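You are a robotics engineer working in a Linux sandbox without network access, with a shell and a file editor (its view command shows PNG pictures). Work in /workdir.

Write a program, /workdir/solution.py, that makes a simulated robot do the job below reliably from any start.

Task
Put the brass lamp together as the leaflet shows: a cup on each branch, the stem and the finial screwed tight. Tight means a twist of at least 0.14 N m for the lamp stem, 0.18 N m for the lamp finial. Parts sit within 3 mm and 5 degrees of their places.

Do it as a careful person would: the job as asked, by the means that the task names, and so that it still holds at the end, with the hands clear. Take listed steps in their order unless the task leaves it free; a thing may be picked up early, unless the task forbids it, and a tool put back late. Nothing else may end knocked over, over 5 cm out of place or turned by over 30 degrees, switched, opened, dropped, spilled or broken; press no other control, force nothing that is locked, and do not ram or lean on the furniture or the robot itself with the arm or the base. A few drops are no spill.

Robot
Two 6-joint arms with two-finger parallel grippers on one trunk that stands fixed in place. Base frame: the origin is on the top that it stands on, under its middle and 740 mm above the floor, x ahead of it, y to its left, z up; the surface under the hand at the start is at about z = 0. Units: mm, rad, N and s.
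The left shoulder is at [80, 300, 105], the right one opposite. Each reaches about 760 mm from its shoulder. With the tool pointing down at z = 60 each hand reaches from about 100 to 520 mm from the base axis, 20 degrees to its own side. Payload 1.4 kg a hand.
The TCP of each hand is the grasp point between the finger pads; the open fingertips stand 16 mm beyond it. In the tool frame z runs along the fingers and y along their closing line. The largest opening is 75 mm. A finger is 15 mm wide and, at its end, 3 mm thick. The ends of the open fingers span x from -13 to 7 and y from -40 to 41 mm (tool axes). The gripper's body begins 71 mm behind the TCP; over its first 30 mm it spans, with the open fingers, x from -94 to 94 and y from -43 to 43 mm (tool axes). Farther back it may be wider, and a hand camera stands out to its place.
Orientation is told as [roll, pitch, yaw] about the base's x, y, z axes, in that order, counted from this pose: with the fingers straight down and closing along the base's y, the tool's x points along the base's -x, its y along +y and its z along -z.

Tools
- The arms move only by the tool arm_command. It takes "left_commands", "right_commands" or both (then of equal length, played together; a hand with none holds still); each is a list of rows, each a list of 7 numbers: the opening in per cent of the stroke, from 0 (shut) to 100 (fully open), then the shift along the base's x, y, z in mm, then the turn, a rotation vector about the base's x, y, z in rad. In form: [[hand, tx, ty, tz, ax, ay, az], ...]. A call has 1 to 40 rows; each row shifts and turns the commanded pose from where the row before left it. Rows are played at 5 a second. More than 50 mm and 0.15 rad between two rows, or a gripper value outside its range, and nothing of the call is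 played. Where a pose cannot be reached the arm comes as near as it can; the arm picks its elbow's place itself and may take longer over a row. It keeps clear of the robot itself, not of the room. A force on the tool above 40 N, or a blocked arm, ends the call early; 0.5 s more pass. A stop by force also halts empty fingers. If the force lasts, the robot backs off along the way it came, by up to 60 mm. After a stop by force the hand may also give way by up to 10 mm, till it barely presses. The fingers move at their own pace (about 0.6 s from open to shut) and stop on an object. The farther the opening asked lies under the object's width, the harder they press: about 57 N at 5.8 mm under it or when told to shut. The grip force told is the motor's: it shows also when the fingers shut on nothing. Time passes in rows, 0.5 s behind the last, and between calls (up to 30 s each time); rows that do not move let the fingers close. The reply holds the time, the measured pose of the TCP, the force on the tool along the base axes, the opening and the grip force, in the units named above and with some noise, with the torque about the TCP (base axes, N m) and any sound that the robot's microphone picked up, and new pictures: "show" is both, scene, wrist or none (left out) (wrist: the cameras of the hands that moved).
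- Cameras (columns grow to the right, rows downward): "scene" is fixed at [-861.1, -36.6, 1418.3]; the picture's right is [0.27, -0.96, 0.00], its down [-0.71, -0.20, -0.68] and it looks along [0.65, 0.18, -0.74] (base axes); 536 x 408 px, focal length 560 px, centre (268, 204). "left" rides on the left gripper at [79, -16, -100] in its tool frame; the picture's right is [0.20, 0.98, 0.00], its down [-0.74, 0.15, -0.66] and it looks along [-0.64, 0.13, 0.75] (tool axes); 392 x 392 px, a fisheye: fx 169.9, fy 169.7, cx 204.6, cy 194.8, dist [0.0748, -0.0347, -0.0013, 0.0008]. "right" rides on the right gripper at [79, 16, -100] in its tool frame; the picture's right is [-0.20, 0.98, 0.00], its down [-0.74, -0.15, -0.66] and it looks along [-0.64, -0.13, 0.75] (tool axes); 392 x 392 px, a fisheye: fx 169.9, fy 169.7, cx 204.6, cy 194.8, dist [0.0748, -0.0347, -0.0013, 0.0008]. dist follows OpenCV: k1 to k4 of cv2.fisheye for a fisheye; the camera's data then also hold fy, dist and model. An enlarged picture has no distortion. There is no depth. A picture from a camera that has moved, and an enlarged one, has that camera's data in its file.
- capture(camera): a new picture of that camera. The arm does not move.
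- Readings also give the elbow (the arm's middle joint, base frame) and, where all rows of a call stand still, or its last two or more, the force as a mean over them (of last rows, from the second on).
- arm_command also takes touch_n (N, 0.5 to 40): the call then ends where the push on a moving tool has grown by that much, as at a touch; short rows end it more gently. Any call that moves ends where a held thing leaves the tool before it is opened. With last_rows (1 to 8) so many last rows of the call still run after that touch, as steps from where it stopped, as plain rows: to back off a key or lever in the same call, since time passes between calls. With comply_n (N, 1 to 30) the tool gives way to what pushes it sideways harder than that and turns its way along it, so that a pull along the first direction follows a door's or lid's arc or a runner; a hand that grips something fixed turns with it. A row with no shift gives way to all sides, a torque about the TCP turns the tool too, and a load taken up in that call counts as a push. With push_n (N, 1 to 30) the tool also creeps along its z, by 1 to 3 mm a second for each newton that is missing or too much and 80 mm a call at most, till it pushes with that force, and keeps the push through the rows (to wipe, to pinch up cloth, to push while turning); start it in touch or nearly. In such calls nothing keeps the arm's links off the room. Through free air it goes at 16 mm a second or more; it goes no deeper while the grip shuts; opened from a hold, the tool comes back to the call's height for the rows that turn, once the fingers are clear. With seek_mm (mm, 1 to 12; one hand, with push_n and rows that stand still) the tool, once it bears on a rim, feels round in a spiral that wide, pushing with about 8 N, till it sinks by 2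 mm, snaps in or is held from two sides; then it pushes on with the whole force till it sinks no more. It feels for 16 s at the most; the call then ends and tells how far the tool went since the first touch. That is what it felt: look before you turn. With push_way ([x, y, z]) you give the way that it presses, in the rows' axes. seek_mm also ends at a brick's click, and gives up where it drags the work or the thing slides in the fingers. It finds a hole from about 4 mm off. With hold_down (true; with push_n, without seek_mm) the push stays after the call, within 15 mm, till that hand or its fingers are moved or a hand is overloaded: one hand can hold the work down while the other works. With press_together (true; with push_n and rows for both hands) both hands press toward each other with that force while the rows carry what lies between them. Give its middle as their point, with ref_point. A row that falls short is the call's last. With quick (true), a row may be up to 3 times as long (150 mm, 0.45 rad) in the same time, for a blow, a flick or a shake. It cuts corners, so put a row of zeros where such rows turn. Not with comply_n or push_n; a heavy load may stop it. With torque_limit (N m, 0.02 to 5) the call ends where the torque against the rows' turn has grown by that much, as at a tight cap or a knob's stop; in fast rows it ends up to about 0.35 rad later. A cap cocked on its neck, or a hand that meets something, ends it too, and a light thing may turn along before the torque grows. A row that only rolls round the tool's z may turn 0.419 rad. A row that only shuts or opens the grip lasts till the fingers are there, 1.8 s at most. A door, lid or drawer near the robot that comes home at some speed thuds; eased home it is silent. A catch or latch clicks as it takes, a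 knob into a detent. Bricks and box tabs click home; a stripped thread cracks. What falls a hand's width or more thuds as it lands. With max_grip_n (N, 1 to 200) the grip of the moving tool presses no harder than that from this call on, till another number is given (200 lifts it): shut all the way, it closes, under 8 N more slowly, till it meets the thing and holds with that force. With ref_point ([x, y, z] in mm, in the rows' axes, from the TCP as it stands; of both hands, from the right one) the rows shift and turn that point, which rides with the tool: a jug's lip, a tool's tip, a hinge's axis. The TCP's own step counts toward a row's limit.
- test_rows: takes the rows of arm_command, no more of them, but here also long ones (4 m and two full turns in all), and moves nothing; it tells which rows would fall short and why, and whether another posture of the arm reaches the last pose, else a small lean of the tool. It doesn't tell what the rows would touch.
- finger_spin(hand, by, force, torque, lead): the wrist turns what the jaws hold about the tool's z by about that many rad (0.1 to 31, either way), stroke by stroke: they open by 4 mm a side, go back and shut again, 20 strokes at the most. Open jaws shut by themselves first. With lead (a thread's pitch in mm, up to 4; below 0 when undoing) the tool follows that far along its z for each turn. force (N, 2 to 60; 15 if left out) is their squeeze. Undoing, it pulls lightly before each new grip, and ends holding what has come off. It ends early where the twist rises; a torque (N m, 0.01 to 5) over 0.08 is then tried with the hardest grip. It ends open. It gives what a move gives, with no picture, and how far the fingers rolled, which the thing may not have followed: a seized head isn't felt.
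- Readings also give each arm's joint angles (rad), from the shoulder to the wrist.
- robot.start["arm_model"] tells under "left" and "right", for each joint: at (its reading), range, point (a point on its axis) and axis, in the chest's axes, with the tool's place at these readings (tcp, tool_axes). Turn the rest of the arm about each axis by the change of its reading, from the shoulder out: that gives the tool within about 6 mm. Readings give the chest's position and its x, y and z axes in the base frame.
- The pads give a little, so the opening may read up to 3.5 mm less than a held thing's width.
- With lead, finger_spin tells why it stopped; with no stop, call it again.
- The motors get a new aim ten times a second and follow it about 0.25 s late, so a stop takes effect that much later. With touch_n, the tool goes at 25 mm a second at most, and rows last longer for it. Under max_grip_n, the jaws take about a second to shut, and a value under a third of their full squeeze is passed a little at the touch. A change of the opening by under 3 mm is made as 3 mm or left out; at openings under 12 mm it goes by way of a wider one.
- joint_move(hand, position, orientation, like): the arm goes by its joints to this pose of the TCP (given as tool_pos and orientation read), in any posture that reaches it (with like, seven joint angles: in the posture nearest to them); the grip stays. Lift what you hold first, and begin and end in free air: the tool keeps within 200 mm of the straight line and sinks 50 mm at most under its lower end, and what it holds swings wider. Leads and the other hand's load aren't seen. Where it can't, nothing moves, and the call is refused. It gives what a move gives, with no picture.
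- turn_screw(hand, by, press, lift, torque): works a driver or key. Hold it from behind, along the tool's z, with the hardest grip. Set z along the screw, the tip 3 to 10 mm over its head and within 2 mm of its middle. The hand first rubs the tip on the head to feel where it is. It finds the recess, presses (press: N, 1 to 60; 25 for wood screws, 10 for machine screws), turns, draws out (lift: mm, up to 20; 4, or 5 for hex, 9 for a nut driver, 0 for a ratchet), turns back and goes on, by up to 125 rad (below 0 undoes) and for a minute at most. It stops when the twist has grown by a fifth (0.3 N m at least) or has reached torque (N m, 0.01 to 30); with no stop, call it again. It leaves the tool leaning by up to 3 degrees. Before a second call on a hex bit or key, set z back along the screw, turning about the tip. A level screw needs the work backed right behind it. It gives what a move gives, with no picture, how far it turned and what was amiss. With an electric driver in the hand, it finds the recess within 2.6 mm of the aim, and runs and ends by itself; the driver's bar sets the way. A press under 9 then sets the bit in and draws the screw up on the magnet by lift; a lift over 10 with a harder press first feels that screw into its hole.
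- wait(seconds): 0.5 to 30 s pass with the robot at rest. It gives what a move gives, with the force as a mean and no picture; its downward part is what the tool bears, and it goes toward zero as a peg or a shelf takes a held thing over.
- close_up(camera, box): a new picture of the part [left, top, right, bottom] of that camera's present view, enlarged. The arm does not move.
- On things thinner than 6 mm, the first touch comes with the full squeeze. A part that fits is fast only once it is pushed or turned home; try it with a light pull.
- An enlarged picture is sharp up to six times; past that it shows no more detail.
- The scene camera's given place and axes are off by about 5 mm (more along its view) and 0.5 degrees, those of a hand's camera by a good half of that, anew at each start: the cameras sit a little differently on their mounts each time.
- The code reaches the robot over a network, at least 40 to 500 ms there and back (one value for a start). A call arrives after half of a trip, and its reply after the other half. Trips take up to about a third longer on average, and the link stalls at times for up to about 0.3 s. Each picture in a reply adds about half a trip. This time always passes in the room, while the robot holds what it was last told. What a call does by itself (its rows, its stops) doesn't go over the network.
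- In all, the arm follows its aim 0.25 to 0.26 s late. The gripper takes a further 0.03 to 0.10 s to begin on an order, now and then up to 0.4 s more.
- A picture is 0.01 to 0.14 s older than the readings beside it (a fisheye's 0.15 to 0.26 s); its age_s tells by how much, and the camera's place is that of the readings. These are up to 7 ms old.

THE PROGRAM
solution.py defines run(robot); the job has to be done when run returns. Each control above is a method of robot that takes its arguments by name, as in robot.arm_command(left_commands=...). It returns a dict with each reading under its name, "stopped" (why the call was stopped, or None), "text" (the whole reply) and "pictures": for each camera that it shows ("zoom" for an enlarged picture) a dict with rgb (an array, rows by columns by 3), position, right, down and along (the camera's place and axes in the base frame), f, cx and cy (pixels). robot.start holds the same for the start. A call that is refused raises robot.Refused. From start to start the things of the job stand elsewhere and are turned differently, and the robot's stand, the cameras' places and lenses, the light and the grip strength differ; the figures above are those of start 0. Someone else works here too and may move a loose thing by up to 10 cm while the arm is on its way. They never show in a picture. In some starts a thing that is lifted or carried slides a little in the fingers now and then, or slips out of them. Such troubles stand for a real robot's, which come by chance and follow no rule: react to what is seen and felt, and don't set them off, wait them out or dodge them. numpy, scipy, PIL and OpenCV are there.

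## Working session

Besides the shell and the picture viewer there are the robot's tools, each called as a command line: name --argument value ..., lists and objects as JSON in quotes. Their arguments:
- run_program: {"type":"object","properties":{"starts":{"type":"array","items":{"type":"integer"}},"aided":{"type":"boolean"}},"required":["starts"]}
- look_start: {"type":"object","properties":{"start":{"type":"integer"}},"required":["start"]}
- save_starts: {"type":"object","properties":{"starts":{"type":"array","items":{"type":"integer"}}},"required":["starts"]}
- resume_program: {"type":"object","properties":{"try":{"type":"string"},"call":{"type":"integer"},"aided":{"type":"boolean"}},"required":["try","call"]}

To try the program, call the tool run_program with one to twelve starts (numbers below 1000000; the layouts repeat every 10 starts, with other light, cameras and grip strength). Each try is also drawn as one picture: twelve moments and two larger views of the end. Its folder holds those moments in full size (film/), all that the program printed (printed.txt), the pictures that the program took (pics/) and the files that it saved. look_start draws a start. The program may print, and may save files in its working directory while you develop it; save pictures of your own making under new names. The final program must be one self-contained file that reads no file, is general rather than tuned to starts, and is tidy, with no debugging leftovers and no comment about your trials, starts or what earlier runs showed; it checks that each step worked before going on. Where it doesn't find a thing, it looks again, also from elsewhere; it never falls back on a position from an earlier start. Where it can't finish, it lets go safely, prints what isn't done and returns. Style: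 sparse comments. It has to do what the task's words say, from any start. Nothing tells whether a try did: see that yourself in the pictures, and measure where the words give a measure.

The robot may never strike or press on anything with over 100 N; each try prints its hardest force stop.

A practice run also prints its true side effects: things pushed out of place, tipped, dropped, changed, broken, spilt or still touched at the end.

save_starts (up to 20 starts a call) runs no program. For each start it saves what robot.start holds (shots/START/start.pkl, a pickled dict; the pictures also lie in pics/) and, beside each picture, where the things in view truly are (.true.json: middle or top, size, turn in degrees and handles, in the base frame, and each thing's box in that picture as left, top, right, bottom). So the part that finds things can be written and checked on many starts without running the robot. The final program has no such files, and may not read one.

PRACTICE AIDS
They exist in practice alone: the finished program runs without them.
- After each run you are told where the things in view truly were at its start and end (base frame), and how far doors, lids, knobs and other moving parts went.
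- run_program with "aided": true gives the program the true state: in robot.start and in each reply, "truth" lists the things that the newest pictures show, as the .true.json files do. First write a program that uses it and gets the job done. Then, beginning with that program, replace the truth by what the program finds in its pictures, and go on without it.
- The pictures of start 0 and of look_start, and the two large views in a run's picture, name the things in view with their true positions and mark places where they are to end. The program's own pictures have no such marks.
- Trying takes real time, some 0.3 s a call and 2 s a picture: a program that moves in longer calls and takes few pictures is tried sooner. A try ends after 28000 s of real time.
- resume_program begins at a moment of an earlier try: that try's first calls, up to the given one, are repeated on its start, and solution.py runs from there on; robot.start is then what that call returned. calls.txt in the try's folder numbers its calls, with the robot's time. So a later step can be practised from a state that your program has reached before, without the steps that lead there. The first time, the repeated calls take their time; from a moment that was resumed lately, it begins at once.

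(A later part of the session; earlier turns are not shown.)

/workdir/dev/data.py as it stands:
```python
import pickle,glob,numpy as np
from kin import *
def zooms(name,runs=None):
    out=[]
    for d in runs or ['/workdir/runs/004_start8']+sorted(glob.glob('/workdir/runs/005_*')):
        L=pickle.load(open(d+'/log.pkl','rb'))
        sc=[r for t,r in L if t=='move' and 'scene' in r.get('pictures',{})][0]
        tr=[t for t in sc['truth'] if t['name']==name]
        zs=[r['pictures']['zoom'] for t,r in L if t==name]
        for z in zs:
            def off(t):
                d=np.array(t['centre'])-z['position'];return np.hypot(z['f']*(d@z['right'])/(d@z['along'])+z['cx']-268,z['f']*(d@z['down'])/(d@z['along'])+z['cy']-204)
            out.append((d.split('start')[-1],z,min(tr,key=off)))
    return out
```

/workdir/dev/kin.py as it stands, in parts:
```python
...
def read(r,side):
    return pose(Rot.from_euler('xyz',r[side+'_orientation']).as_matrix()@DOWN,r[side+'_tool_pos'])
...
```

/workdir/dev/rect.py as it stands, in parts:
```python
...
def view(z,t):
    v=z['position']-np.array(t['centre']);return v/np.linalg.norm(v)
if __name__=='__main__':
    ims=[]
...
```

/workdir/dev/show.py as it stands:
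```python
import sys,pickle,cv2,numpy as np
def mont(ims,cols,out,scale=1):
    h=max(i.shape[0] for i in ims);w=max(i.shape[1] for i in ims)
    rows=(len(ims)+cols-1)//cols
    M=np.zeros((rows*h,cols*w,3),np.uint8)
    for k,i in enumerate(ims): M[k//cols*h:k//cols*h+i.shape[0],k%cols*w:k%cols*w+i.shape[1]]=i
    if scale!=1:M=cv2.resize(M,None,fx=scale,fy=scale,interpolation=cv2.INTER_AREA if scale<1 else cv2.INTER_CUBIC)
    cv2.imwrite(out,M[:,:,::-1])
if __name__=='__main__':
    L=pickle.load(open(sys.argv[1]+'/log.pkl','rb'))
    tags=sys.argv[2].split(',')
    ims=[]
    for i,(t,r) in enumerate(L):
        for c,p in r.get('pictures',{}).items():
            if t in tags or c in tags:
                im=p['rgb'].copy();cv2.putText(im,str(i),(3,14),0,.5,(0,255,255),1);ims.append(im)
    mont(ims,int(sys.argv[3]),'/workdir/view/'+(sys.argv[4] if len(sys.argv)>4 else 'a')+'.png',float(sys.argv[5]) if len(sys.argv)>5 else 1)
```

View /workdir/view/a.png

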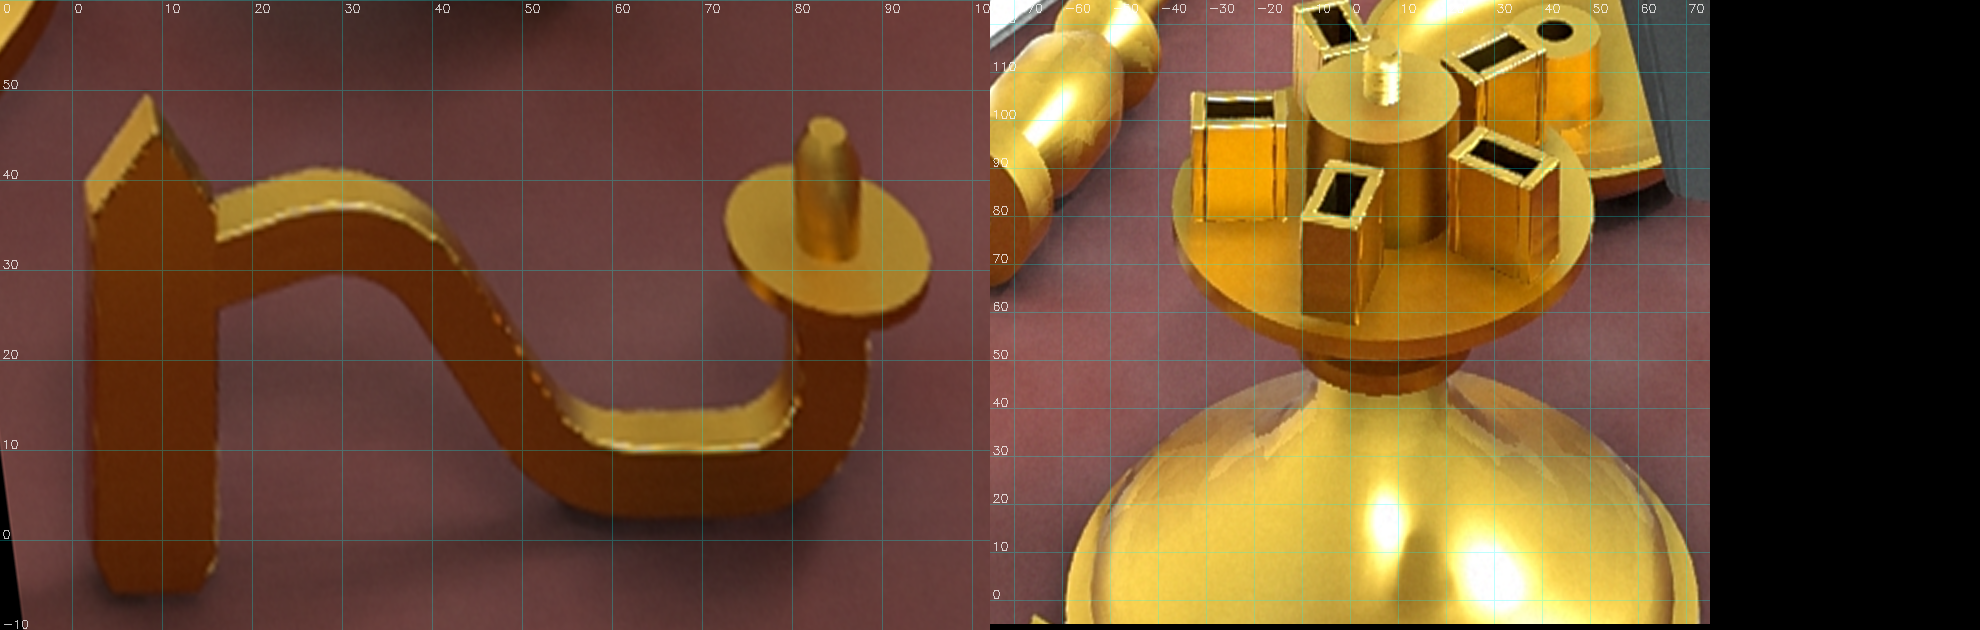

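View /workdir/view/b.png

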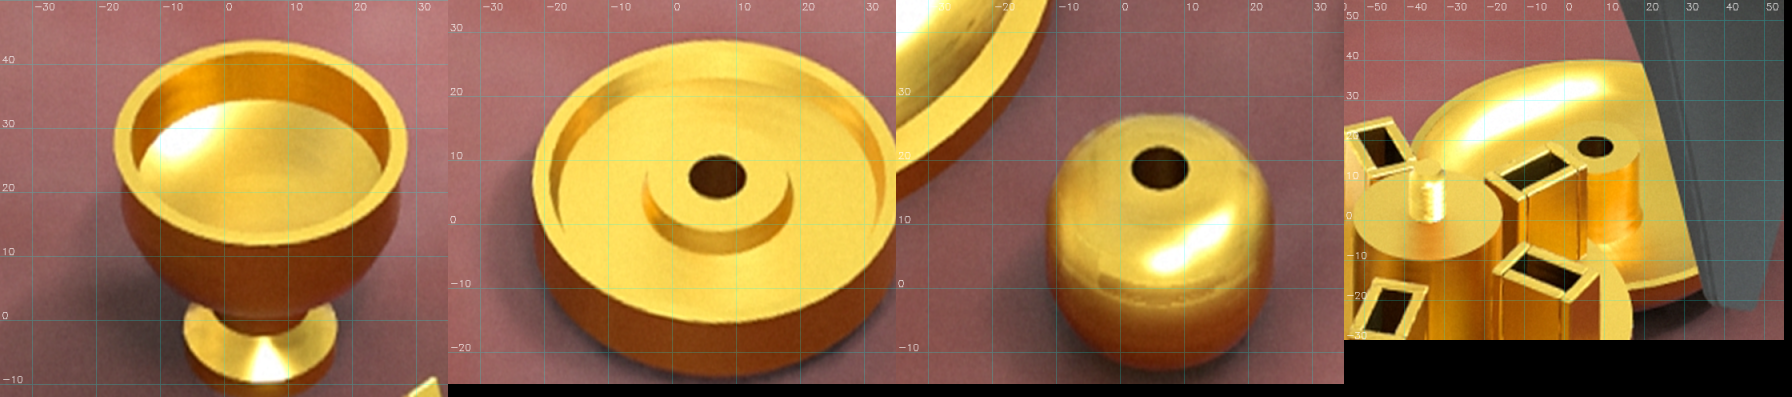

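```bash
mkdir -p /workdir/src && cd /workdir/src && cat > a_geom.py <<'E'
"""Assembles the brass lamp: branches, cups, stem, drip dish, spacer, bowl, finial."""
import cv2
import numpy as np
from scipy.spatial import ConvexHull
from scipy.spatial.transform import Rotation

DEG = np.pi / 180
EX, EY, EZ = np.eye(3)


# ---------------------------------------------------------------- poses

def rot(vector):
    return cv2.Rodrigues(np.asarray(vector, float))[0]


def rotvec(matrix):
    return Rotation.from_matrix(matrix[:3, :3]).as_rotvec()


def rx(a):
    c, s = np.cos(a), np.sin(a)
    return np.array([[1, 0, 0], [0, c, -s], [0, s, c]])


def ry(a):
    c, s = np.cos(a), np.sin(a)
    return np.array([[c, 0, s], [0, 1, 0], [-s, 0, c]])


def rz(a):
    c, s = np.cos(a), np.sin(a)
    return np.array([[c, -s, 0], [s, c, 0], [0, 0, 1]])


def pose(R=None, p=(0, 0, 0)):
    T = np.eye(4)
    if R is not None:
        T[:3, :3] = R
    T[:3, 3] = p
    return T


def shift(x=0., y=0., z=0.):
    return pose(None, (x, y, z))


def inv(T):
    return pose(T[:3, :3].T, -T[:3, :3].T @ T[:3, 3])


def apply(T, points):
    return np.asarray(points, float) @ T[:3, :3].T + T[:3, 3]


def twist(d):
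    return pose(rot(d[3:]), d[:3])


def untwist(T):
    return np.r_[T[:3, 3], rotvec(T)]


def skew(v):
    return np.array([[0, -v[2], v[1]], [v[2], 0, -v[0]], [-v[1], v[0], 0]])


def adjoint(T):
    R = T[:3, :3]
    return np.block([[R, skew(T[:3, 3]) @ R], [np.zeros((3, 3)), R]])


def spread(mm, degrees):
    """Covariance of a twist."""
    return np.diag(np.r_[np.broadcast_to(mm, 3), np.broadcast_to(degrees, 3) * DEG] ** 2)


def norm(v):
    return np.linalg.norm(v, axis=-1)


def unit(v):
    v = np.asarray(v, float)
    return v / np.maximum(norm(v), 1e-9)[..., None]


def wrap(a):
    return (a + np.pi) % (2 * np.pi) - np.pi


def angle(a, b):
    return np.arctan2(norm(np.cross(a, b)), np.dot(a, b))


def swing(a, b):
    """The least rotation that takes direction a to b."""
    return rot(unit(np.cross(a, b)) * angle(a, b))


def heading(v):
    return np.arctan2(v[1], v[0])


# ---------------------------------------------------------------- shapes

SHARP = np.cos(32 * DEG)


class Lathe:
    """A turned solid; the profile (r, z) runs up its outside."""

    def __init__(self, profile, at=(0, 0, 0), step=2.):
        self.profile, self.at = np.array(profile, float), np.array(at, float)
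        a, b = self.profile[:-1], self.profile[1:]
        self.normals = unit((b - a)[:, ::-1] * [1, -1])
        edges, flanks = [], []
        closed = np.allclose(a[0], b[-1])
        for k in range(0 if closed else 1, len(a)):
            r, z = a[k]
            if r > .5:
                t = np.linspace(0, 2 * np.pi, max(16, int(step ** -1 * 2 * np.pi * np.ceil(r - .3))), endpoint=False)
                out = np.c_[np.cos(t), np.sin(t), 0 * t]
                faces = [out * n[0] + EZ * n[1] for n in (self.normals[k - 1], self.normals[k])]
                edges.append(np.stack([out * r + EZ * z + self.at, np.cross(EZ, out), *faces], 1))
        for k in np.flatnonzero(np.abs(self.normals[:, 0]) > .05):
            n = max(1, int(round(norm(b[k] - a[k]) / step)))
            flanks += [np.r_[a[k] + (b[k] - a[k]) * (i + .5) / n, self.normals[k]] for i in range(n)]
        self.edges, self.flanks = np.concatenate(edges), np.array(flanks)

    def outline(self, eye):
        """Points and normals where the line of sight grazes the flanks."""
        e = eye - self.at
        r, z, nr, nz = np.tile(self.flanks, (2, 1)).T
        c = (r - nz * (e[2] - z) / nr) / max(np.hypot(e[0], e[1]), 1e-6)
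        t = heading(e) + np.arccos(np.clip(c, -1, 1)) * np.repeat([1, -1], len(self.flanks))
        points = np.c_[r * np.cos(t), r * np.sin(t), z] + self.at
        return points, np.c_[nr * np.cos(t), nr * np.sin(t), nz], np.abs(c) < 1

    def hides(self, eye, points):
        e, d = eye - self.at, points - eye
        (r0, z0), (r1, z1) = self.profile[:-1].T, self.profile[1:].T
        flat = np.abs(z1 - z0) < 1e-3
        dz = np.where(np.abs(d[:, 2:]) < 1e-9, 1e-9, d[:, 2:])
        A, B, C = (d[:, :2] ** 2).sum(1)[:, None], (d[:, :2] @ e[:2])[:, None], e[:2] @ e[:2]
        t = (z0[flat] - e[2]) / dz
        rr = A * t * t + 2 * B * t + C
        hit = ((t > 0) & (t < 1) & ((rr - r0[flat] ** 2) * (rr - r1[flat] ** 2) < 0)).any(1)
        r0, z0, r1, z1 = r0[~flat], z0[~flat], r1[~flat], z1[~flat]
        k = (r1 - r0) / (z1 - z0)
        u, v = r0 + k * (e[2] - z0), k * dz
        a, b, c = A - v * v + 1e-12, B - u * v, C - u * u
        disc = b * b - a * c
        root = np.sqrt(np.maximum(disc, 0))
        for t in ((-b - root) / a, (-b + root) / a):
            z = e[2] + t * dz
            hit |= ((disc > 0) & (t > 0) & (t < 1) & ((z - z0) * (z - z1) < 0)).any(1)
        return hit

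    def triangles(self):
        t = np.linspace(0, 2 * np.pi, 21)
        r, z = self.profile.T[:, :, None]
        grid = np.stack([r * np.cos(t), r * np.sin(t), z + 0 * t], -1) + self.at
        a, b, c, d = grid[:-1, :-1], grid[:-1, 1:], grid[1:, 1:], grid[1:, :-1]
        return np.concatenate([np.stack(f, -2).reshape(-1, 3, 3) for f in ((a, b, c), (a, c, d))])


class Block:
    """A solid with flat faces, given as convex pieces; loops are the outlines of its side faces."""

    def __init__(self, pieces, loops=(), width=0., T=np.eye(4), step=2.):
        faces, edges = [], []
        for piece in pieces:
            piece = np.array(piece, float)
            if piece.shape[1] == 2:
                piece = np.array([(x, y, z) for x, z in piece for y in (-width / 2, width / 2)])
            hull = ConvexHull(piece := apply(T, piece))
            for corners, plane in zip(piece[hull.simplices], hull.equations):
                turn = np.cross(corners[1] - corners[0], corners[2] - corners[0]) @ plane[:3]
                faces.append(corners if turn > 0 else corners[::-1])
        for loop, w in loops:
            a = np.array([(x, 0, z) for x, z in loop], float)
            along = np.roll(a, -1, 0) - a
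            normals = np.cross(EY, unit(along))
            for k in range(len(a)):
                lines = [(a[k] + side * w / 2 * EY, along[k], normals[k], side * EY) for side in (-1, 1)]
                lines.append((a[k] - w / 2 * EY, w * EY, normals[k - 1], normals[k]))
                for start, run, n1, n2 in lines:
                    n = max(1, int(round(norm(run) / step)))
                    edges += [(start + run * (i + .5) / n, unit(run), n1, n2) for i in range(n)]
        self.faces = np.array(faces)
        self.edges = np.array(edges).reshape(-1, 4, 3) @ T[:3, :3].T
        self.edges[:, 0] += T[:3, 3]

    def hides(self, eye, points):
        f = self.faces - eye
        n = np.cross(f[:, 1] - f[:, 0], f[:, 2] - f[:, 0])
        offset = (n * f[:, 0]).sum(1)
        f, n, offset = f[offset < 0], n[offset < 0], offset[offset < 0]
        d = points - eye
        hit = d @ n.T < offset
        for k in range(3):
            hit &= d @ np.cross(f[:, k], f[:, k - 2]).T <= 0
        return hit.any(1)

    def triangles(self):
        return self.faces


class Shape:
    def __init__(self, *solids):
        self.solids = solids
        self.edges = np.concatenate([s.edges for s in solids])
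        self.faces = np.concatenate([s.triangles() for s in solids])
        corners = self.faces.reshape(-1, 3)
        self.hull = corners[ConvexHull(corners).vertices]
        self.middle = (corners.min(0) + corners.max(0)) / 2
        self.radius = norm(corners - self.middle).max()

    def hides(self, eye, points):
        hit = np.zeros(len(points), bool)
        d = unit(points - eye)
        near = np.flatnonzero(norm(np.cross(d, self.middle - eye)) < self.radius)
        for solid in self.solids:
            near = near[~hit[near]]
            hit[near] = solid.hides(eye, points[near])
        return hit

    def candidates(self, eye):
        """Edge points, the normals of their sight planes, outward directions, use and contour flags."""
        p, t, n1, n2 = self.edges.transpose(1, 0, 2)
        v = eye - p
        front1, front2 = (n1 * v).sum(1) > 0, (n2 * v).sum(1) > 0
        m, out = unit(np.cross(v, t)), unit(n1 + n2)
        m *= np.where((m * out).sum(1) < 0, -1, 1)[:, None]
        contour = front1 != front2
        rows = [(p, m, out, contour | (front1 & front2 & ((n1 * n2).sum(1) < SHARP)), contour)]
        for solid in self.solids:
            if isinstance(solid, Lathe):
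                p, n, ok = solid.outline(eye)
                rows.append((p, n, n, ok, ok))
        return [np.concatenate(column) for column in zip(*rows)]
E
cat > b_parts.py <<'E'
# ---------------------------------------------------------------- the parts (mm; z up as assembled)

def box(x0, x1, z0, z1):
    return [(x0, z0), (x1, z0), (x1, z1), (x0, z1)]


DIM = dict(
    foot=[(0, 0), (66, 0), (66, 5), (61, 5), (60, 9), (52, 17), (40, 26), (26, 36), (15, 46), (11, 56), (11, 60),
          (18, 63), (18, 66), (14, 70), (14, 80), (44, 80), (44, 84), (16, 84), (16, 107), (3.8, 107), (3.8, 117.5),
          (2.8, 119), (0, 119)],
    socket=[29, 10, 5.7, 7.7, 3.7, 84, 107],
    tab=[(-5, 0), (5, 0), (7, 3), (7, 42), (0, 52), (-7, 42), (-7, 3)],
    lower=[(7, 31.5), (17, 35), (21, 35.5), (26, 33.5), (28, 31), (40, 14), (44, 10.5), (50, 8.5), (68, 8.5), (74, 10.5),
           (78, 15), (79.5, 20), (79.5, 35)],
    upper=[(7, 39), (15, 42), (21, 42.7), (29, 40.5), (34, 35.5), (45.5, 18.5), (48, 16.5), (51, 15.6), (67, 15.6), (70, 16.7),
           (72, 19), (72.5, 21), (72.5, 35)],
    thick=[6.],
    peg=[(0, 35), (11, 35), (11, 37), (3.5, 37), (3.5, 48), (2, 51), (0, 51)],
    pegx=[76.],
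    cup=[(0, 14), (4, 14), (4, 0), (12, 0), (12, 3), (7, 6), (8, 10), (16, 15), (21, 22), (22.7, 28), (22.7, 32), (20, 32), (20, 24),
         (14, 19), (0, 17)],
    dish=[(4.5, 0), (29.5, 0), (29.5, 10), (26.5, 10), (26.5, 4), (12, 4), (12, 8), (4.5, 8), (4.5, 0)],
    spacer=[(4.5, 0), (11, 0), (16, 4), (18, 11), (16, 18), (11, 22), (4.5, 22), (4.5, 0)],
    bowl=[(4.5, 0), (20, 0), (40, 6), (48, 13), (48, 16), (45, 16), (38, 9), (11, 4), (11, 22), (4.5, 22), (4.5, 0)],
    stem=[(0, 14), (4, 14), (4, 1), (5, 0), (16, 0), (16, 12), (9, 20), (14, 33), (14, 52), (8, 67), (13.5, 73), (13.5, 76), (3.5, 76),
          (3.5, 137.5), (2.5, 139), (0, 139)],
    finial=[(0, 12), (4, 12), (4, 1), (5, 0), (13, 0), (13, 14), (8, 18), (7, 22), (12, 30), (10, 39), (0, 58)],
)


def build(name, D=DIM):
    if name == 'foot':
        x, a, b, c, d, z0, z1 = D['socket']
        solids = [Lathe(D['foot'], step=3.)]
        for k in range(5):
            T = pose(rz(k * 72 * DEG)) @ pose(rx(90 * DEG), (x, 0, (z0 + z1) / 2))
            walls = [box(-a, -c, -b, b), box(c, a, -b, b), box(-c, c, -b, -d), box(-c, c, d, b)]
            solids.append(Block(walls, [(box(-a, a, -b, b), z1 - z0), (box(-c, c, -d, d)[::-1], z1 - z0)], z1 - z0, T))
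        return Shape(*solids)
    if name == 'branch':
        tab, lower, upper, w = [list(map(tuple, D[k])) for k in ('tab', 'lower', 'upper')] + [D['thick'][0]]
        bar = [[lower[k], lower[k + 1], upper[k + 1], upper[k]] for k in range(len(lower) - 1)]
        loop = tab[:3] + lower + upper[::-1] + tab[3:]
        return Shape(Block([tab] + bar, [(loop, w)], w), Lathe(D['peg'], (D['pegx'][0], 0, 0), 1.5))
    return Shape(Lathe(D[name]))


SHAPES = {name: build(name) for name in ('foot', 'branch', 'cup', 'dish', 'spacer', 'bowl', 'stem', 'finial')}
E
sed -i 's/normals = np.cross(EY, unit(along))/normals = np.cross(EY, unit(along))/' a_geom.py
cat > c_vision.py <<'E'
# ---------------------------------------------------------------- pictures

class View:
    """A picture with its camera; T is the camera's pose as told."""

    def __init__(self, picture):
        self.rgb = np.ascontiguousarray(picture['rgb'])
        self.h, self.w = self.rgb.shape[:2]
        self.f, self.centre = picture['f'], np.array([picture['cx'], picture['cy']])
        self.dist = picture.get('dist') if picture.get('model') == 'fisheye' else None
        u, _, v = np.linalg.svd(np.array([picture[k] for k in ('right', 'down', 'along')]).T)
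        self.T = pose(u @ v, picture['position'])
        self._tensor, self._maps = None, {}

    def bend(self, t):
        return t * np.polyval([*self.dist[::-1], 1], t * t)

    def project(self, P):
        """Pixel indices of points given in the camera's frame."""
        if self.dist is None:
            xy = P[..., :2] / np.maximum(P[..., 2:], 1.)
        else:
            xy = unit(P[..., :2]) * self.bend(np.arctan2(norm(P[..., :2]), P[..., 2]))[..., None]
        return self.f * xy + self.centre - .5

    def rays(self, pixels):
        xy = (np.asarray(pixels, float) + .5 - self.centre) / self.f
        if self.dist is None:
            return unit(np.concatenate([xy, np.ones_like(xy[..., :1])], -1))
        grid = np.linspace(0, 1.4, 141)
        t = np.interp(norm(xy), self.bend(grid), grid)[..., None]
        return np.concatenate([unit(xy) * np.sin(t), np.cos(t)], -1)

    def inside(self, u, border=3):
        return (u > border).all(-1) & (u < [self.w - 1 - border, self.h - 1 - border]).all(-1)

    def tensor(self):
        """Colour gradient tensor, relative to the local brightness."""
        if self._tensor is None:
            image = cv2.GaussianBlur(self.rgb.astype(np.float32), (0, 0), .8)
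            level = cv2.GaussianBlur(image.mean(2), (0, 0), 8) + 40
            gx, gy = (cv2.Scharr(image, -1, *d) / (32 * level[..., None]) for d in ((1, 0), (0, 1)))
            self._tensor = np.dstack([(gx * gx).sum(2), (gx * gy).sum(2), (gy * gy).sum(2)])
        return self._tensor

    def edge_maps(self, scale):
        """Edge strength in eight directions, on a grid coarser by scale."""
        if scale not in self._maps:
            xx, xy, yy = self.tensor().transpose(2, 0, 1)
            size = np.sqrt(xx + yy)
            sharp = np.maximum(size - .7 * cv2.GaussianBlur(size, (0, 0), 2.5) - .01, 0)
            strength, direction = sharp / (sharp + .03), np.arctan2(2 * xy, xx - yy)
            maps = []
            for k in range(8):
                m = strength * np.maximum(np.cos(direction - k * np.pi / 4), 0) ** 2
                m = cv2.dilate(m.astype(np.float32), np.ones((scale | 1, scale | 1), np.uint8))
                m = cv2.GaussianBlur(m, (0, 0), .6 * scale)[::scale, ::scale]
                maps.append(m - .5 * cv2.blur(m, (9, 9)))
            self._maps[scale] = np.array(maps)
        return self._maps[scale]

    def peaks(self, u, n, reach):
        """Offsets and strengths of the edges met along the normals n from the pixels u."""
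        steps = np.arange(-reach - 1, reach + 2, dtype=np.float32)
        t = n[:, ::-1] * [-1, 1]
        tensor = 0
        for side in (-1.5, 0, 1.5):
            at = ((u + side * t)[:, None] + steps[:, None] * n[:, None]).astype(np.float32)
            tensor = tensor + cv2.remap(self.tensor(), at, None, cv2.INTER_LINEAR) / 3
        c2, s2 = (n[:, :1] ** 2 - n[:, 1:] ** 2), 2 * n[:, :1] * n[:, 1:]
        g = np.sqrt(np.maximum((tensor[..., 0] - tensor[..., 2]) * c2 + 2 * tensor[..., 1] * s2, 0))
        a, b, c = g[:, :-2], g[:, 1:-1], g[:, 2:]
        curve = np.maximum(2 * b - a - c, 1e-9)
        offsets = steps[1:-1] + np.clip((c - a) / (2 * curve), -.5, .5)
        size = np.maximum(np.minimum(b, 5 * curve) - .015, 0)
        strength = np.where((b >= a) & (b > c), size / (size + .05), 0)
        best = np.argsort(-strength, 1)[:, :5]
        return np.take_along_axis(offsets, best, 1), np.take_along_axis(strength, best, 1)


def visible_edges(view, shape, T, others=()):
    """The edges of a shape at pose T (camera frame) that neither it nor the others hide."""
    eye = inv(T)[:3, 3]
    p, m, out, use, contour = shape.candidates(eye)
    P = apply(T, p)
    index = np.flatnonzero(use & (P[:, 2] > 15) & view.inside(view.project(P)))
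    probe = p[index] + .25 * out[index] + .4 * unit(eye - p[index])
    seen = ~shape.hides(eye, probe)
    for other, S in others:
        back = inv(S)
        seen[seen] = ~other.hides(back[:3, 3], apply(back @ T, probe[seen]))
    index = index[seen]
    return p[index], m[index], contour[index], index


def linearise(view, T, p, m):
    """Pixels, image normals and the pixel shift along them for a twist of the shape."""
    P, M = apply(T, p), m @ T[:3, :3].T
    gain = view.f / (P[:, 2] * norm(M[:, :2]))
    return view.project(P), unit(M[:, :2]), np.c_[m, np.cross(p, m)] * gain[:, None]


def slide(view, u, n, reach, scale):
    """Edge score for each shift of the pixels u within reach, and the grid's half width."""
    maps = view.edge_maps(scale)
    r = int(np.ceil(reach / scale))
    padded = np.pad(maps, ((0, 0), (r, r + 1), (r, r + 1)))
    channel = np.round(np.arctan2(n[:, 1], n[:, 0]) / (np.pi / 8)).astype(int) % 8
    score = np.zeros((2 * r + 1, 2 * r + 1), np.float32)
    for k, (x, y) in zip(channel, np.round(u / scale).astype(int)):
        score += padded[k, y:y + 2 * r + 1, x:x + 2 * r + 1]
    return score / max(len(u), 1), r


class Fit:
    """A shape's pose in the camera's frame, the information on its twist, and the share of edges found."""

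    def __init__(self, T, info=np.zeros((6, 6)), quality=0., count=0):
        self.T, self.info, self.quality, self.count = T, info, quality, count


def refine(view, shape, T, prior, cov, others=(), widths=(3., 2., 1.3, .9, .7)):
    stiffness = np.linalg.inv(cov)
    for width in widths:
        p, m, contour, _ = visible_edges(view, shape, T, others)
        if len(p) < 12:
            return Fit(T)
        u, n, J = linearise(view, T, p, m)
        offsets, strength = view.peaks(u, n, int(3 * width + 2))
        share = np.where(contour, 1., .6)
        away, d = untwist(inv(prior) @ T), np.zeros(6)
        for _ in range(6):
            w = strength * np.exp(-.5 * ((offsets - (J @ d)[:, None]) / width) ** 2)
            total = w.sum(1)
            weight = share * total / (total + .25) / (3 * width ** 2)
            info = J.T @ (J * weight[:, None])
            pull = J.T @ (weight * (w * offsets).sum(1) / (total + 1e-9))
            d = np.linalg.solve(info + stiffness, pull - stiffness @ away)
        T = T @ twist(d)
    found = w.max(1) / (w.max(1) + .15)
    return Fit(T, info, (share * found).sum() / share.sum(), len(p))


def fit(view, shape, prior, cov, others=(), tries=3):
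    """Fits a shape near its prior pose (camera frame): a search over shifts, then all six freedoms."""
    p, m, _, _ = visible_edges(view, shape, prior, others)
    if len(p) < 12:
        return Fit(prior)
    u, n, J = linearise(view, prior, p, m)
    centre = p.mean(0)
    P = apply(prior, centre)
    lever = prior[:3, :3] @ np.c_[np.eye(3), -skew(centre)]
    G = view.f / P[2] * np.c_[np.eye(2), -P[:2] / P[2]] @ lever
    S = G @ cov @ G.T
    gain = cov @ G.T @ np.linalg.inv(S)
    rest = cov - gain @ G @ cov
    blur = np.sqrt(((J @ rest) * J).sum(1).mean())
    reach = min(3 * np.sqrt(np.linalg.eigvalsh(S).max()), 150) + 2
    scale = int(np.clip(max(blur, reach / 30), 1, 4))
    pick = slice(None, None, 1 + len(u) // 500)
    score, r = slide(view, u[pick], n[pick], reach, scale)
    grid = np.dstack(np.meshgrid(*[np.arange(-r, r + 1) * scale] * 2))
    score = score * np.exp(-.02 * ((grid @ np.linalg.inv(S + 4 * np.eye(2))) * grid).sum(2))
    tops = (score >= cv2.dilate(score, np.ones((5, 5), np.uint8))) & (score >= .7 * score.max())
    starts = grid[tops][np.argsort(-score[tops])[:tries]]
    first = float(np.clip(blur, 1.5, 6))
    widths = [w for w in (6., 4., 2.8, 2.) if w < first * 1.3] + [1.4, 1., .7]
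    fits = [refine(view, shape, prior @ twist(gain @ s), prior, cov, others, widths) for s in starts]
    return max(fits, key=lambda f: f.quality, default=Fit(prior))
E
cat > ../dev/lib.py <<'E'
import glob as _g
for _f in sorted(_g.glob('/workdir/src/[a-z]_*.py')):
    exec(compile(open(_f).read(),_f,'exec'))
np.set_printoptions(precision=2,suppress=True,linewidth=200)
def draw(view,items,s=2,others=(),crop=False):
    im=cv2.resize(view.rgb,None,fx=s,fy=s,interpolation=cv2.INTER_CUBIC);U=[]
    for shape,T,*col in items:
        p,m,c,_=visible_edges(view,shape,T,others)
        if not len(p):continue
        u=(view.project(apply(T,p))+.5)*s-.5;U.append(u)
        for (x,y),k in zip(u,c): cv2.circle(im,(int(x*16),int(y*16)),14,col[0] if col else (0,255,255) if k else (0,90,255),-1,cv2.LINE_AA,4)
    if crop and U:
        U=np.vstack(U);a=np.maximum(U.min(0).astype(int)-15,0);b=U.max(0).astype(int)+15;im=im[a[1]:b[1],a[0]:b[0]].copy()
    return im
NAMES={'foot':'lamp foot','branch':'lamp branch','cup':'oil cup','dish':'drip dish','spacer':'ball spacer','bowl':'oil bowl','stem':'lamp stem','finial':'lamp finial'}
def true_poses(n,t):
    y=t['yaw']*DEG;tl=t['tilt']*DEG;c=np.array(t['centre']);sh=SHAPES[n]
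    if n in('stem','finial'): Rs=[rz(y+k*np.pi/2)@ry(tl) for k in range(4)]
    elif n=='branch' and t['tilt']>60: Rs=[rz(y+a)@rx(s*np.pi/2) for s in(1,-1) for a in (0,np.pi)]
    elif n=='branch': Rs=[rz(y)@ry(tl)]
    elif n=='foot': Rs=[rz(y+k*12*DEG) for k in range(6)]
    else: Rs=[rz(y)]
    return [pose(R,c-R@sh.middle) for R in Rs]
E
cd ../dev; cat > geo0.py <<'E'
from lib import *
from data import zooms
from show import mont
import time,pickle
out={};ims=[]
for n in NAMES:
    out[n]=[];t0=time.time()
    for st,z,t in zooms(NAMES[n]):
        v=View(z);best=None
        for k,W in enumerate(true_poses(n,t)):
            f=fit(v,SHAPES[n],inv(v.T)@W,spread(10,1),tries=1)
            if best is None or f.quality>best.quality:best=f;best.k=k
        out[n].append((st,z,best.T,best.quality,best.k))
    print(n,'%.2f'%((time.time()-t0)/len(out[n])),[(e[0],round(e[3],2),e[4]) for e in out[n]][:14])
    e=max(out[n],key=lambda e:e[3]+e[1]['f']/e[2][2,3]*.1);v=View(e[1])
    im=draw(v,[(SHAPES[n],e[2])],3 if n!='foot' else 2,crop=True);k=min(480/im.shape[1],520/im.shape[0]);ims.append(cv2.resize(im,None,fx=k,fy=k,interpolation=cv2.INTER_AREA))
pickle.dump(out,open('geo0.pkl','wb'))
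mont(ims,4,'/workdir/view/a.png')
E
export OMP_NUM_THREADS=1; python3 geo0.py 2>&1 | sed 's/np.float64//g'
```

```text
foot 0.20 [('8', (0.38), 0), ('8', (0.46), 0), ('11', (0.48), 0), ('15', (0.48), 0), ('20', (0.48), 0), ('21', (0.48), 0), ('22', (0.47), 0), ('23', (0.48), 0), ('24', (0.48), 0), ('25', (0.48), 0), ('26', (0.11), 0), ('27', (0.49), 0), ('28', (0.33), 0), ('29', (0.47), 0)]
branch 0.04 [('8', (0.63), 0), ('8', (0.6), 0), ('8', (0.63), 0), ('11', (0.57), 0), ('11', (0.3), 0), ('11', (0.26), 0), ('11', (0.6), 0), ('11', (0.6), 0), ('15', (0.55), 0), ('15', (0.59), 0), ('15', (0.58), 0), ('15', (0.61), 0), ('15', (0.58), 0), ('20', (0.59), 0)]
cup 0.04 [('8', (0.69), 0), ('11', (0.68), 0), ('11', (0.59), 0), ('11', (0.69), 0), ('11', (0.74), 0), ('11', (0.69), 0), ('15', (0.73), 0), ('15', (0.73), 0), ('15', (0.71), 0), ('15', (0.7), 0), ('15', (0.69), 0), ('20', (0.63), 0), ('20', (0.64), 0), ('20', (0.65), 0)]
dish 0.05 [('8', (0.33), 0), ('11', (0.45), 0), ('15', (0.32), 0), ('20', (0.26), 0), ('21', (0.48), 0), ('22', (0.32), 0), ('23', (0.45), 0), ('24', (0.43), 0), ('25', (0.42), 0), ('26', (0.07), 0), ('27', (0.34), 0), ('28', (0.19), 0), ('29', (0.45), 0)]
spacer 0.04 [('8', (0.5), 0), ('11', (0.39), 0), ('15', (0.51), 0), ('20', (0.39), 0), ('21', (0.46), 0), ('22', (0.44), 0), ('23', (0.44), 0), ('24', (0.47), 0), ('25', (0.45), 0), ('26', (0.52), 0), ('27', (0.27), 0), ('28', (0.41), 0), ('29', (0.48), 0)]
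bowl 0.05 [('8', (0.24), 0), ('11', (0.45), 0), ('15', (0.55), 0), ('20', (0.47), 0), ('21', (0.38), 0), ('22', (0.54), 0), ('23', (0.55), 0), ('24', (0.52), 0), ('25', (0.55), 0), ('26', (0.48), 0), ('27', (0.55), 0), ('28', (0.47), 0), ('29', (0.55), 0)]
stem 0.07 [('8', (0.59), 0), ('11', (0.6), 0), ('15', (0.56), 0), ('20', (0.53), 0), ('21', (0.47), 0), ('22', (0.58), 0), ('23', (0.51), 0), ('24', (0.47), 1), ('25', (0.56), 0), ('26', (0.6), 0), ('27', (0.54), 0), ('28', (0.55), 0), ('29', (0.65), 0)]
finial 0.07 [('8', (0.6), 3), ('11', (0.05), 1), ('15', (0.51), 3), ('20', (0.53), 3), ('21', (0.56), 3), ('22', (0.57), 3), ('23', (0.6), 3), ('24', (0.59), 3), ('25', (0.54), 3), ('26', (0.1), 1), ('27', (0.32), 3), ('28', (0.21), 3), ('29', (0.57), 3)]
```

View /workdir/view/a.png

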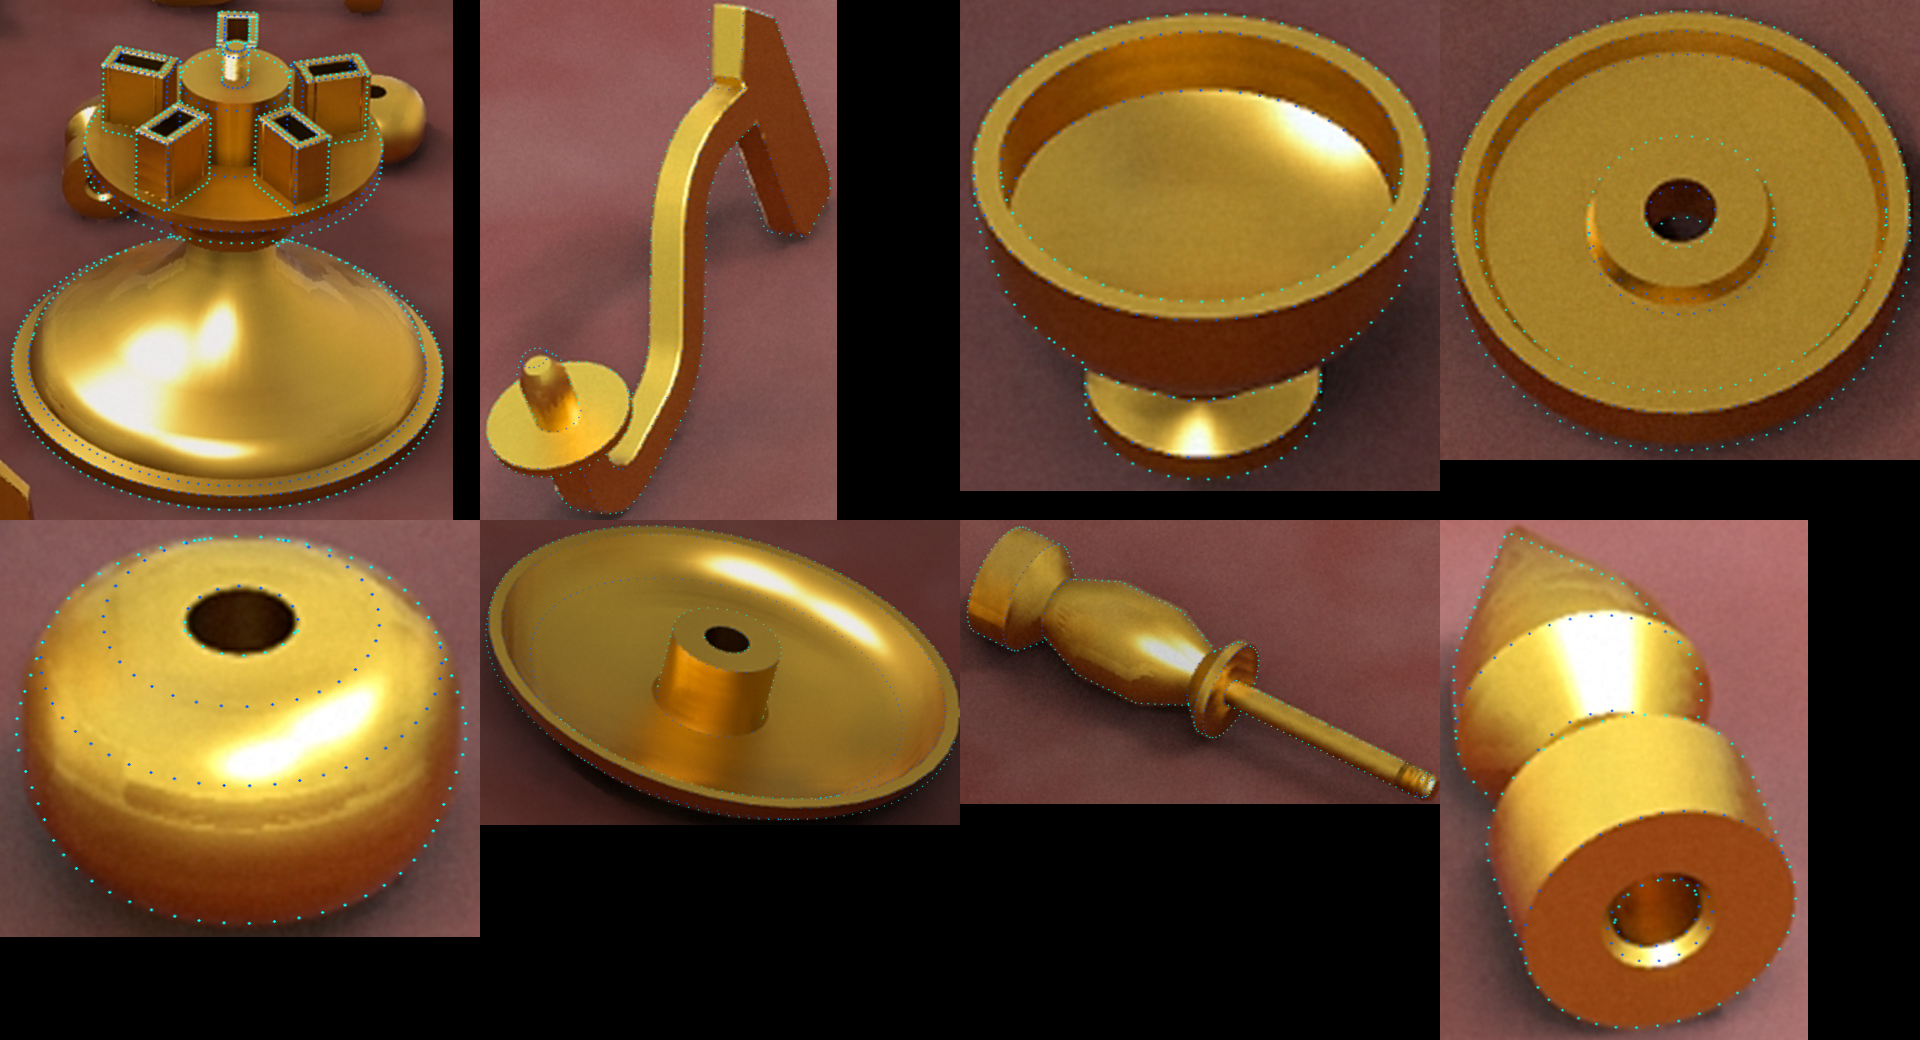

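```bash
cd /workdir/dev; cat > geo1.py <<'E'
from lib import *
import copy,pickle,sys
KEYS={'foot':['foot','socket'],'branch':['tab','lower','upper','thick','peg','pegx']}
def params(n,D):
    P=[]
    for key in KEYS.get(n,[n]):
        A=np.array(D[key],float)
        if A.ndim==1: P+=[[(key,(i,),1)] for i in range(len(A))];continue
        if key=='tab':
            P+=[[(key,(0,0),-1),(key,(1,0),1)],[(key,(2,0),1),(key,(3,0),1),(key,(5,0),-1),(key,(6,0),-1),('lower',(0,0),1),('upper',(0,0),1)],[(key,(2,1),1),(key,(6,1),1)],[(key,(3,1),1),(key,(5,1),1)],[(key,(4,1),1)]];continue
        closed=np.allclose(A[0],A[-1])
        for c in(0,1):
            i=0;G=[]
            while i<len(A):
                j=i
                while j+1<len(A) and abs(A[j+1,c]-A[i,c])<1e-6:j+=1
                if A[i,c]!=0 and not(key in('lower','upper') and (c==0 and i==0 or c==1 and j==len(A)-1)):G.append([(key,(k,c),1) for k in range(i,j+1)])
                i=j+1
            if closed and c==0: G[0]+=G.pop()
            P+=G
    return P
def change(D,P,d):
    D={k:np.array(v,float) for k,v in D.items()}
    for g,x in zip(P,d):
        for key,i,s in g:D[key][i]+=s*x
    return D
def optimise(n,D,obs,widths=(3,3,2,2,1.4,1.4,1,1,.8,.8),sig=.7):
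    P=params(n,D);K=len(P)
    for width in widths:
        sh=build(n,D);var=[]
        for k in range(K):
            for e in(1e-3,-1e-3):
                d=np.zeros(K);d[k]=e;s2=build(n,change(D,P,d))
                if len(s2.candidates(np.ones(3)*500)[0])==len(sh.candidates(np.ones(3)*500)[0]):break
            else: s2=sh
            var.append((s2,e))
        H=np.eye(K)/sig**2;g=np.zeros(K);Q=[];keep=[];seen=np.zeros(K)
        for o in obs:
            v,T,prior,cov,others=o
            f=refine(v,sh,T,prior,cov,others,(width,));T=o[1]=f.T;Q.append(f.quality)
            p,m,c,idx=visible_edges(v,sh,T,others)
            if len(p)<12:continue
            u,nn,J=linearise(v,T,p,m);gain=norm(J[:,:3]);eye=inv(T)[:3,3]
            S=np.array([((s2.candidates(eye)[0][idx]-p)*m).sum(1)/e*gain for s2,e in var]).T
            S=np.clip(S,-3*gain[:,None],3*gain[:,None])
            off,st=v.peaks(u,nn,int(3*width+2));w=st*np.exp(-.5*(off/width)**2);tot=w.sum(1)
            wt=tot/(tot+.25)/(3*width**2);r=(w*off).sum(1)/(tot+1e-9)
            A=J.T@(J*wt[:,None])+np.linalg.inv(cov);B=J.T@(S*wt[:,None]);Ai=np.linalg.inv(A)
            gp=J.T@(wt*r)-np.linalg.inv(cov)@untwist(inv(prior)@T)
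            H+=S.T@(S*wt[:,None])-B.T@Ai@B;g+=S.T@(wt*r)-B.T@Ai@gp
        d=np.clip(np.linalg.solve(H,g),-1,1);D=change(D,P,d)
    print(n,'q',np.round(np.mean(Q),2),'last step',np.abs(d).max().round(2))
    for key in KEYS.get(n,[n]):print('    %s=%s,'%(key,str([tuple(x) if isinstance(x,list) else x for x in D[key].round(2).tolist()])))
    return D
def sheet(n,D,obs,k=3,size=480):
    ims=[];sh=build(n,D)
    for o in obs[:k]:
        im=draw(o[0],[(sh,o[1])],2,o[4],crop=True);s=min(size/im.shape[1],size/im.shape[0]);ims.append(cv2.resize(im,None,fx=s,fy=s,interpolation=cv2.INTER_AREA if s<1 else cv2.INTER_CUBIC))
    return ims
def scene_obs(n):
    G=pickle.load(open('/workdir/dev/geo0.pkl','rb'))[n];qm=np.median([e[3] for e in G])
    G=sorted([e for e in G if e[3]>.85*qm],key=lambda e:e[2][2,3])[:25]
    return [[View(z),T,T.copy(),spread(4,.6),()] for st,z,T,q,k in G]
def hand_cov(T,mm=6,deg=3):
    A=adjoint(inv(T));return A@spread(mm,deg)@A.T
if __name__=='__main__':
    from show import mont
    from data import zooms
    D=DIM;ims=[]
    for n in sys.argv[1:]:
        obs=scene_obs(n)
        if n=='foot':
            L=pickle.load(open('/workdir/runs/004_start8/log.pkl','rb'))
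            for t,r in L:
                if t=='hfoot':
                    v=View(r['pictures']['zoom']);T=inv(v.T)@pose(rz(137*DEG),(344,216,0));f=fit(v,SHAPES[n],T,hand_cov(T));print(f.quality,untwist(T@inv(f.T))*[1,1,1,57,57,57])
                    obs.insert(0,[v,f.T,f.T.copy(),hand_cov(T),()])
        D=optimise(n,D,obs);ims+=sheet(n,D,obs,6 if n=='foot' else 3,640)
    mont(ims,3,'/workdir/view/a.png')
E
export OMP_NUM_THREADS=1; time python3 geo1.py foot
```

```text
0.4442796015379289 [ 6.66  3.04  3.37  5.84 -0.91  1.55]
0.38972622765369586 [-1.19 -6.61 -4.23  4.35  2.18  1.08]
0.5939885824382884 [ 7.75  5.74  1.52  5.33 -1.21  1.33]
0.43784428882752996 [ 4.39 -6.37 -4.04  2.45 -0.94 -1.92]
0.4238456509172746 [ 6.64 -5.61  0.81  2.57  0.47  4.21]
0.3988765653621552 [  6.97 -10.14  -0.15   4.56  -0.56   2.78]
foot q 0.72 last step 0.23
    foot=[(0.0, 0.0), (65.99, 0.0), (65.99, 4.9), (59.43, 4.9), (60.86, 9.31), (56.51, 14.9), (38.97, 24.27), (24.55, 33.51), (14.98, 45.26), (10.93, 55.95), (10.93, 60.32), (16.75, 64.4), (16.75, 65.74), (12.33, 69.15), (12.33, 82.95), (43.95, 82.95), (43.95, 86.86), (15.98, 86.86), (15.98, 108.87), (3.57, 108.87), (3.57, 117.39), (2.88, 119.0), (0.0, 119.0)],
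    socket=[29.98, 9.82, 6.0, 7.24, 3.31, 87.02, 106.46],
real	0m14.465s
user	0m14.076s
sys	0m0.183s
```

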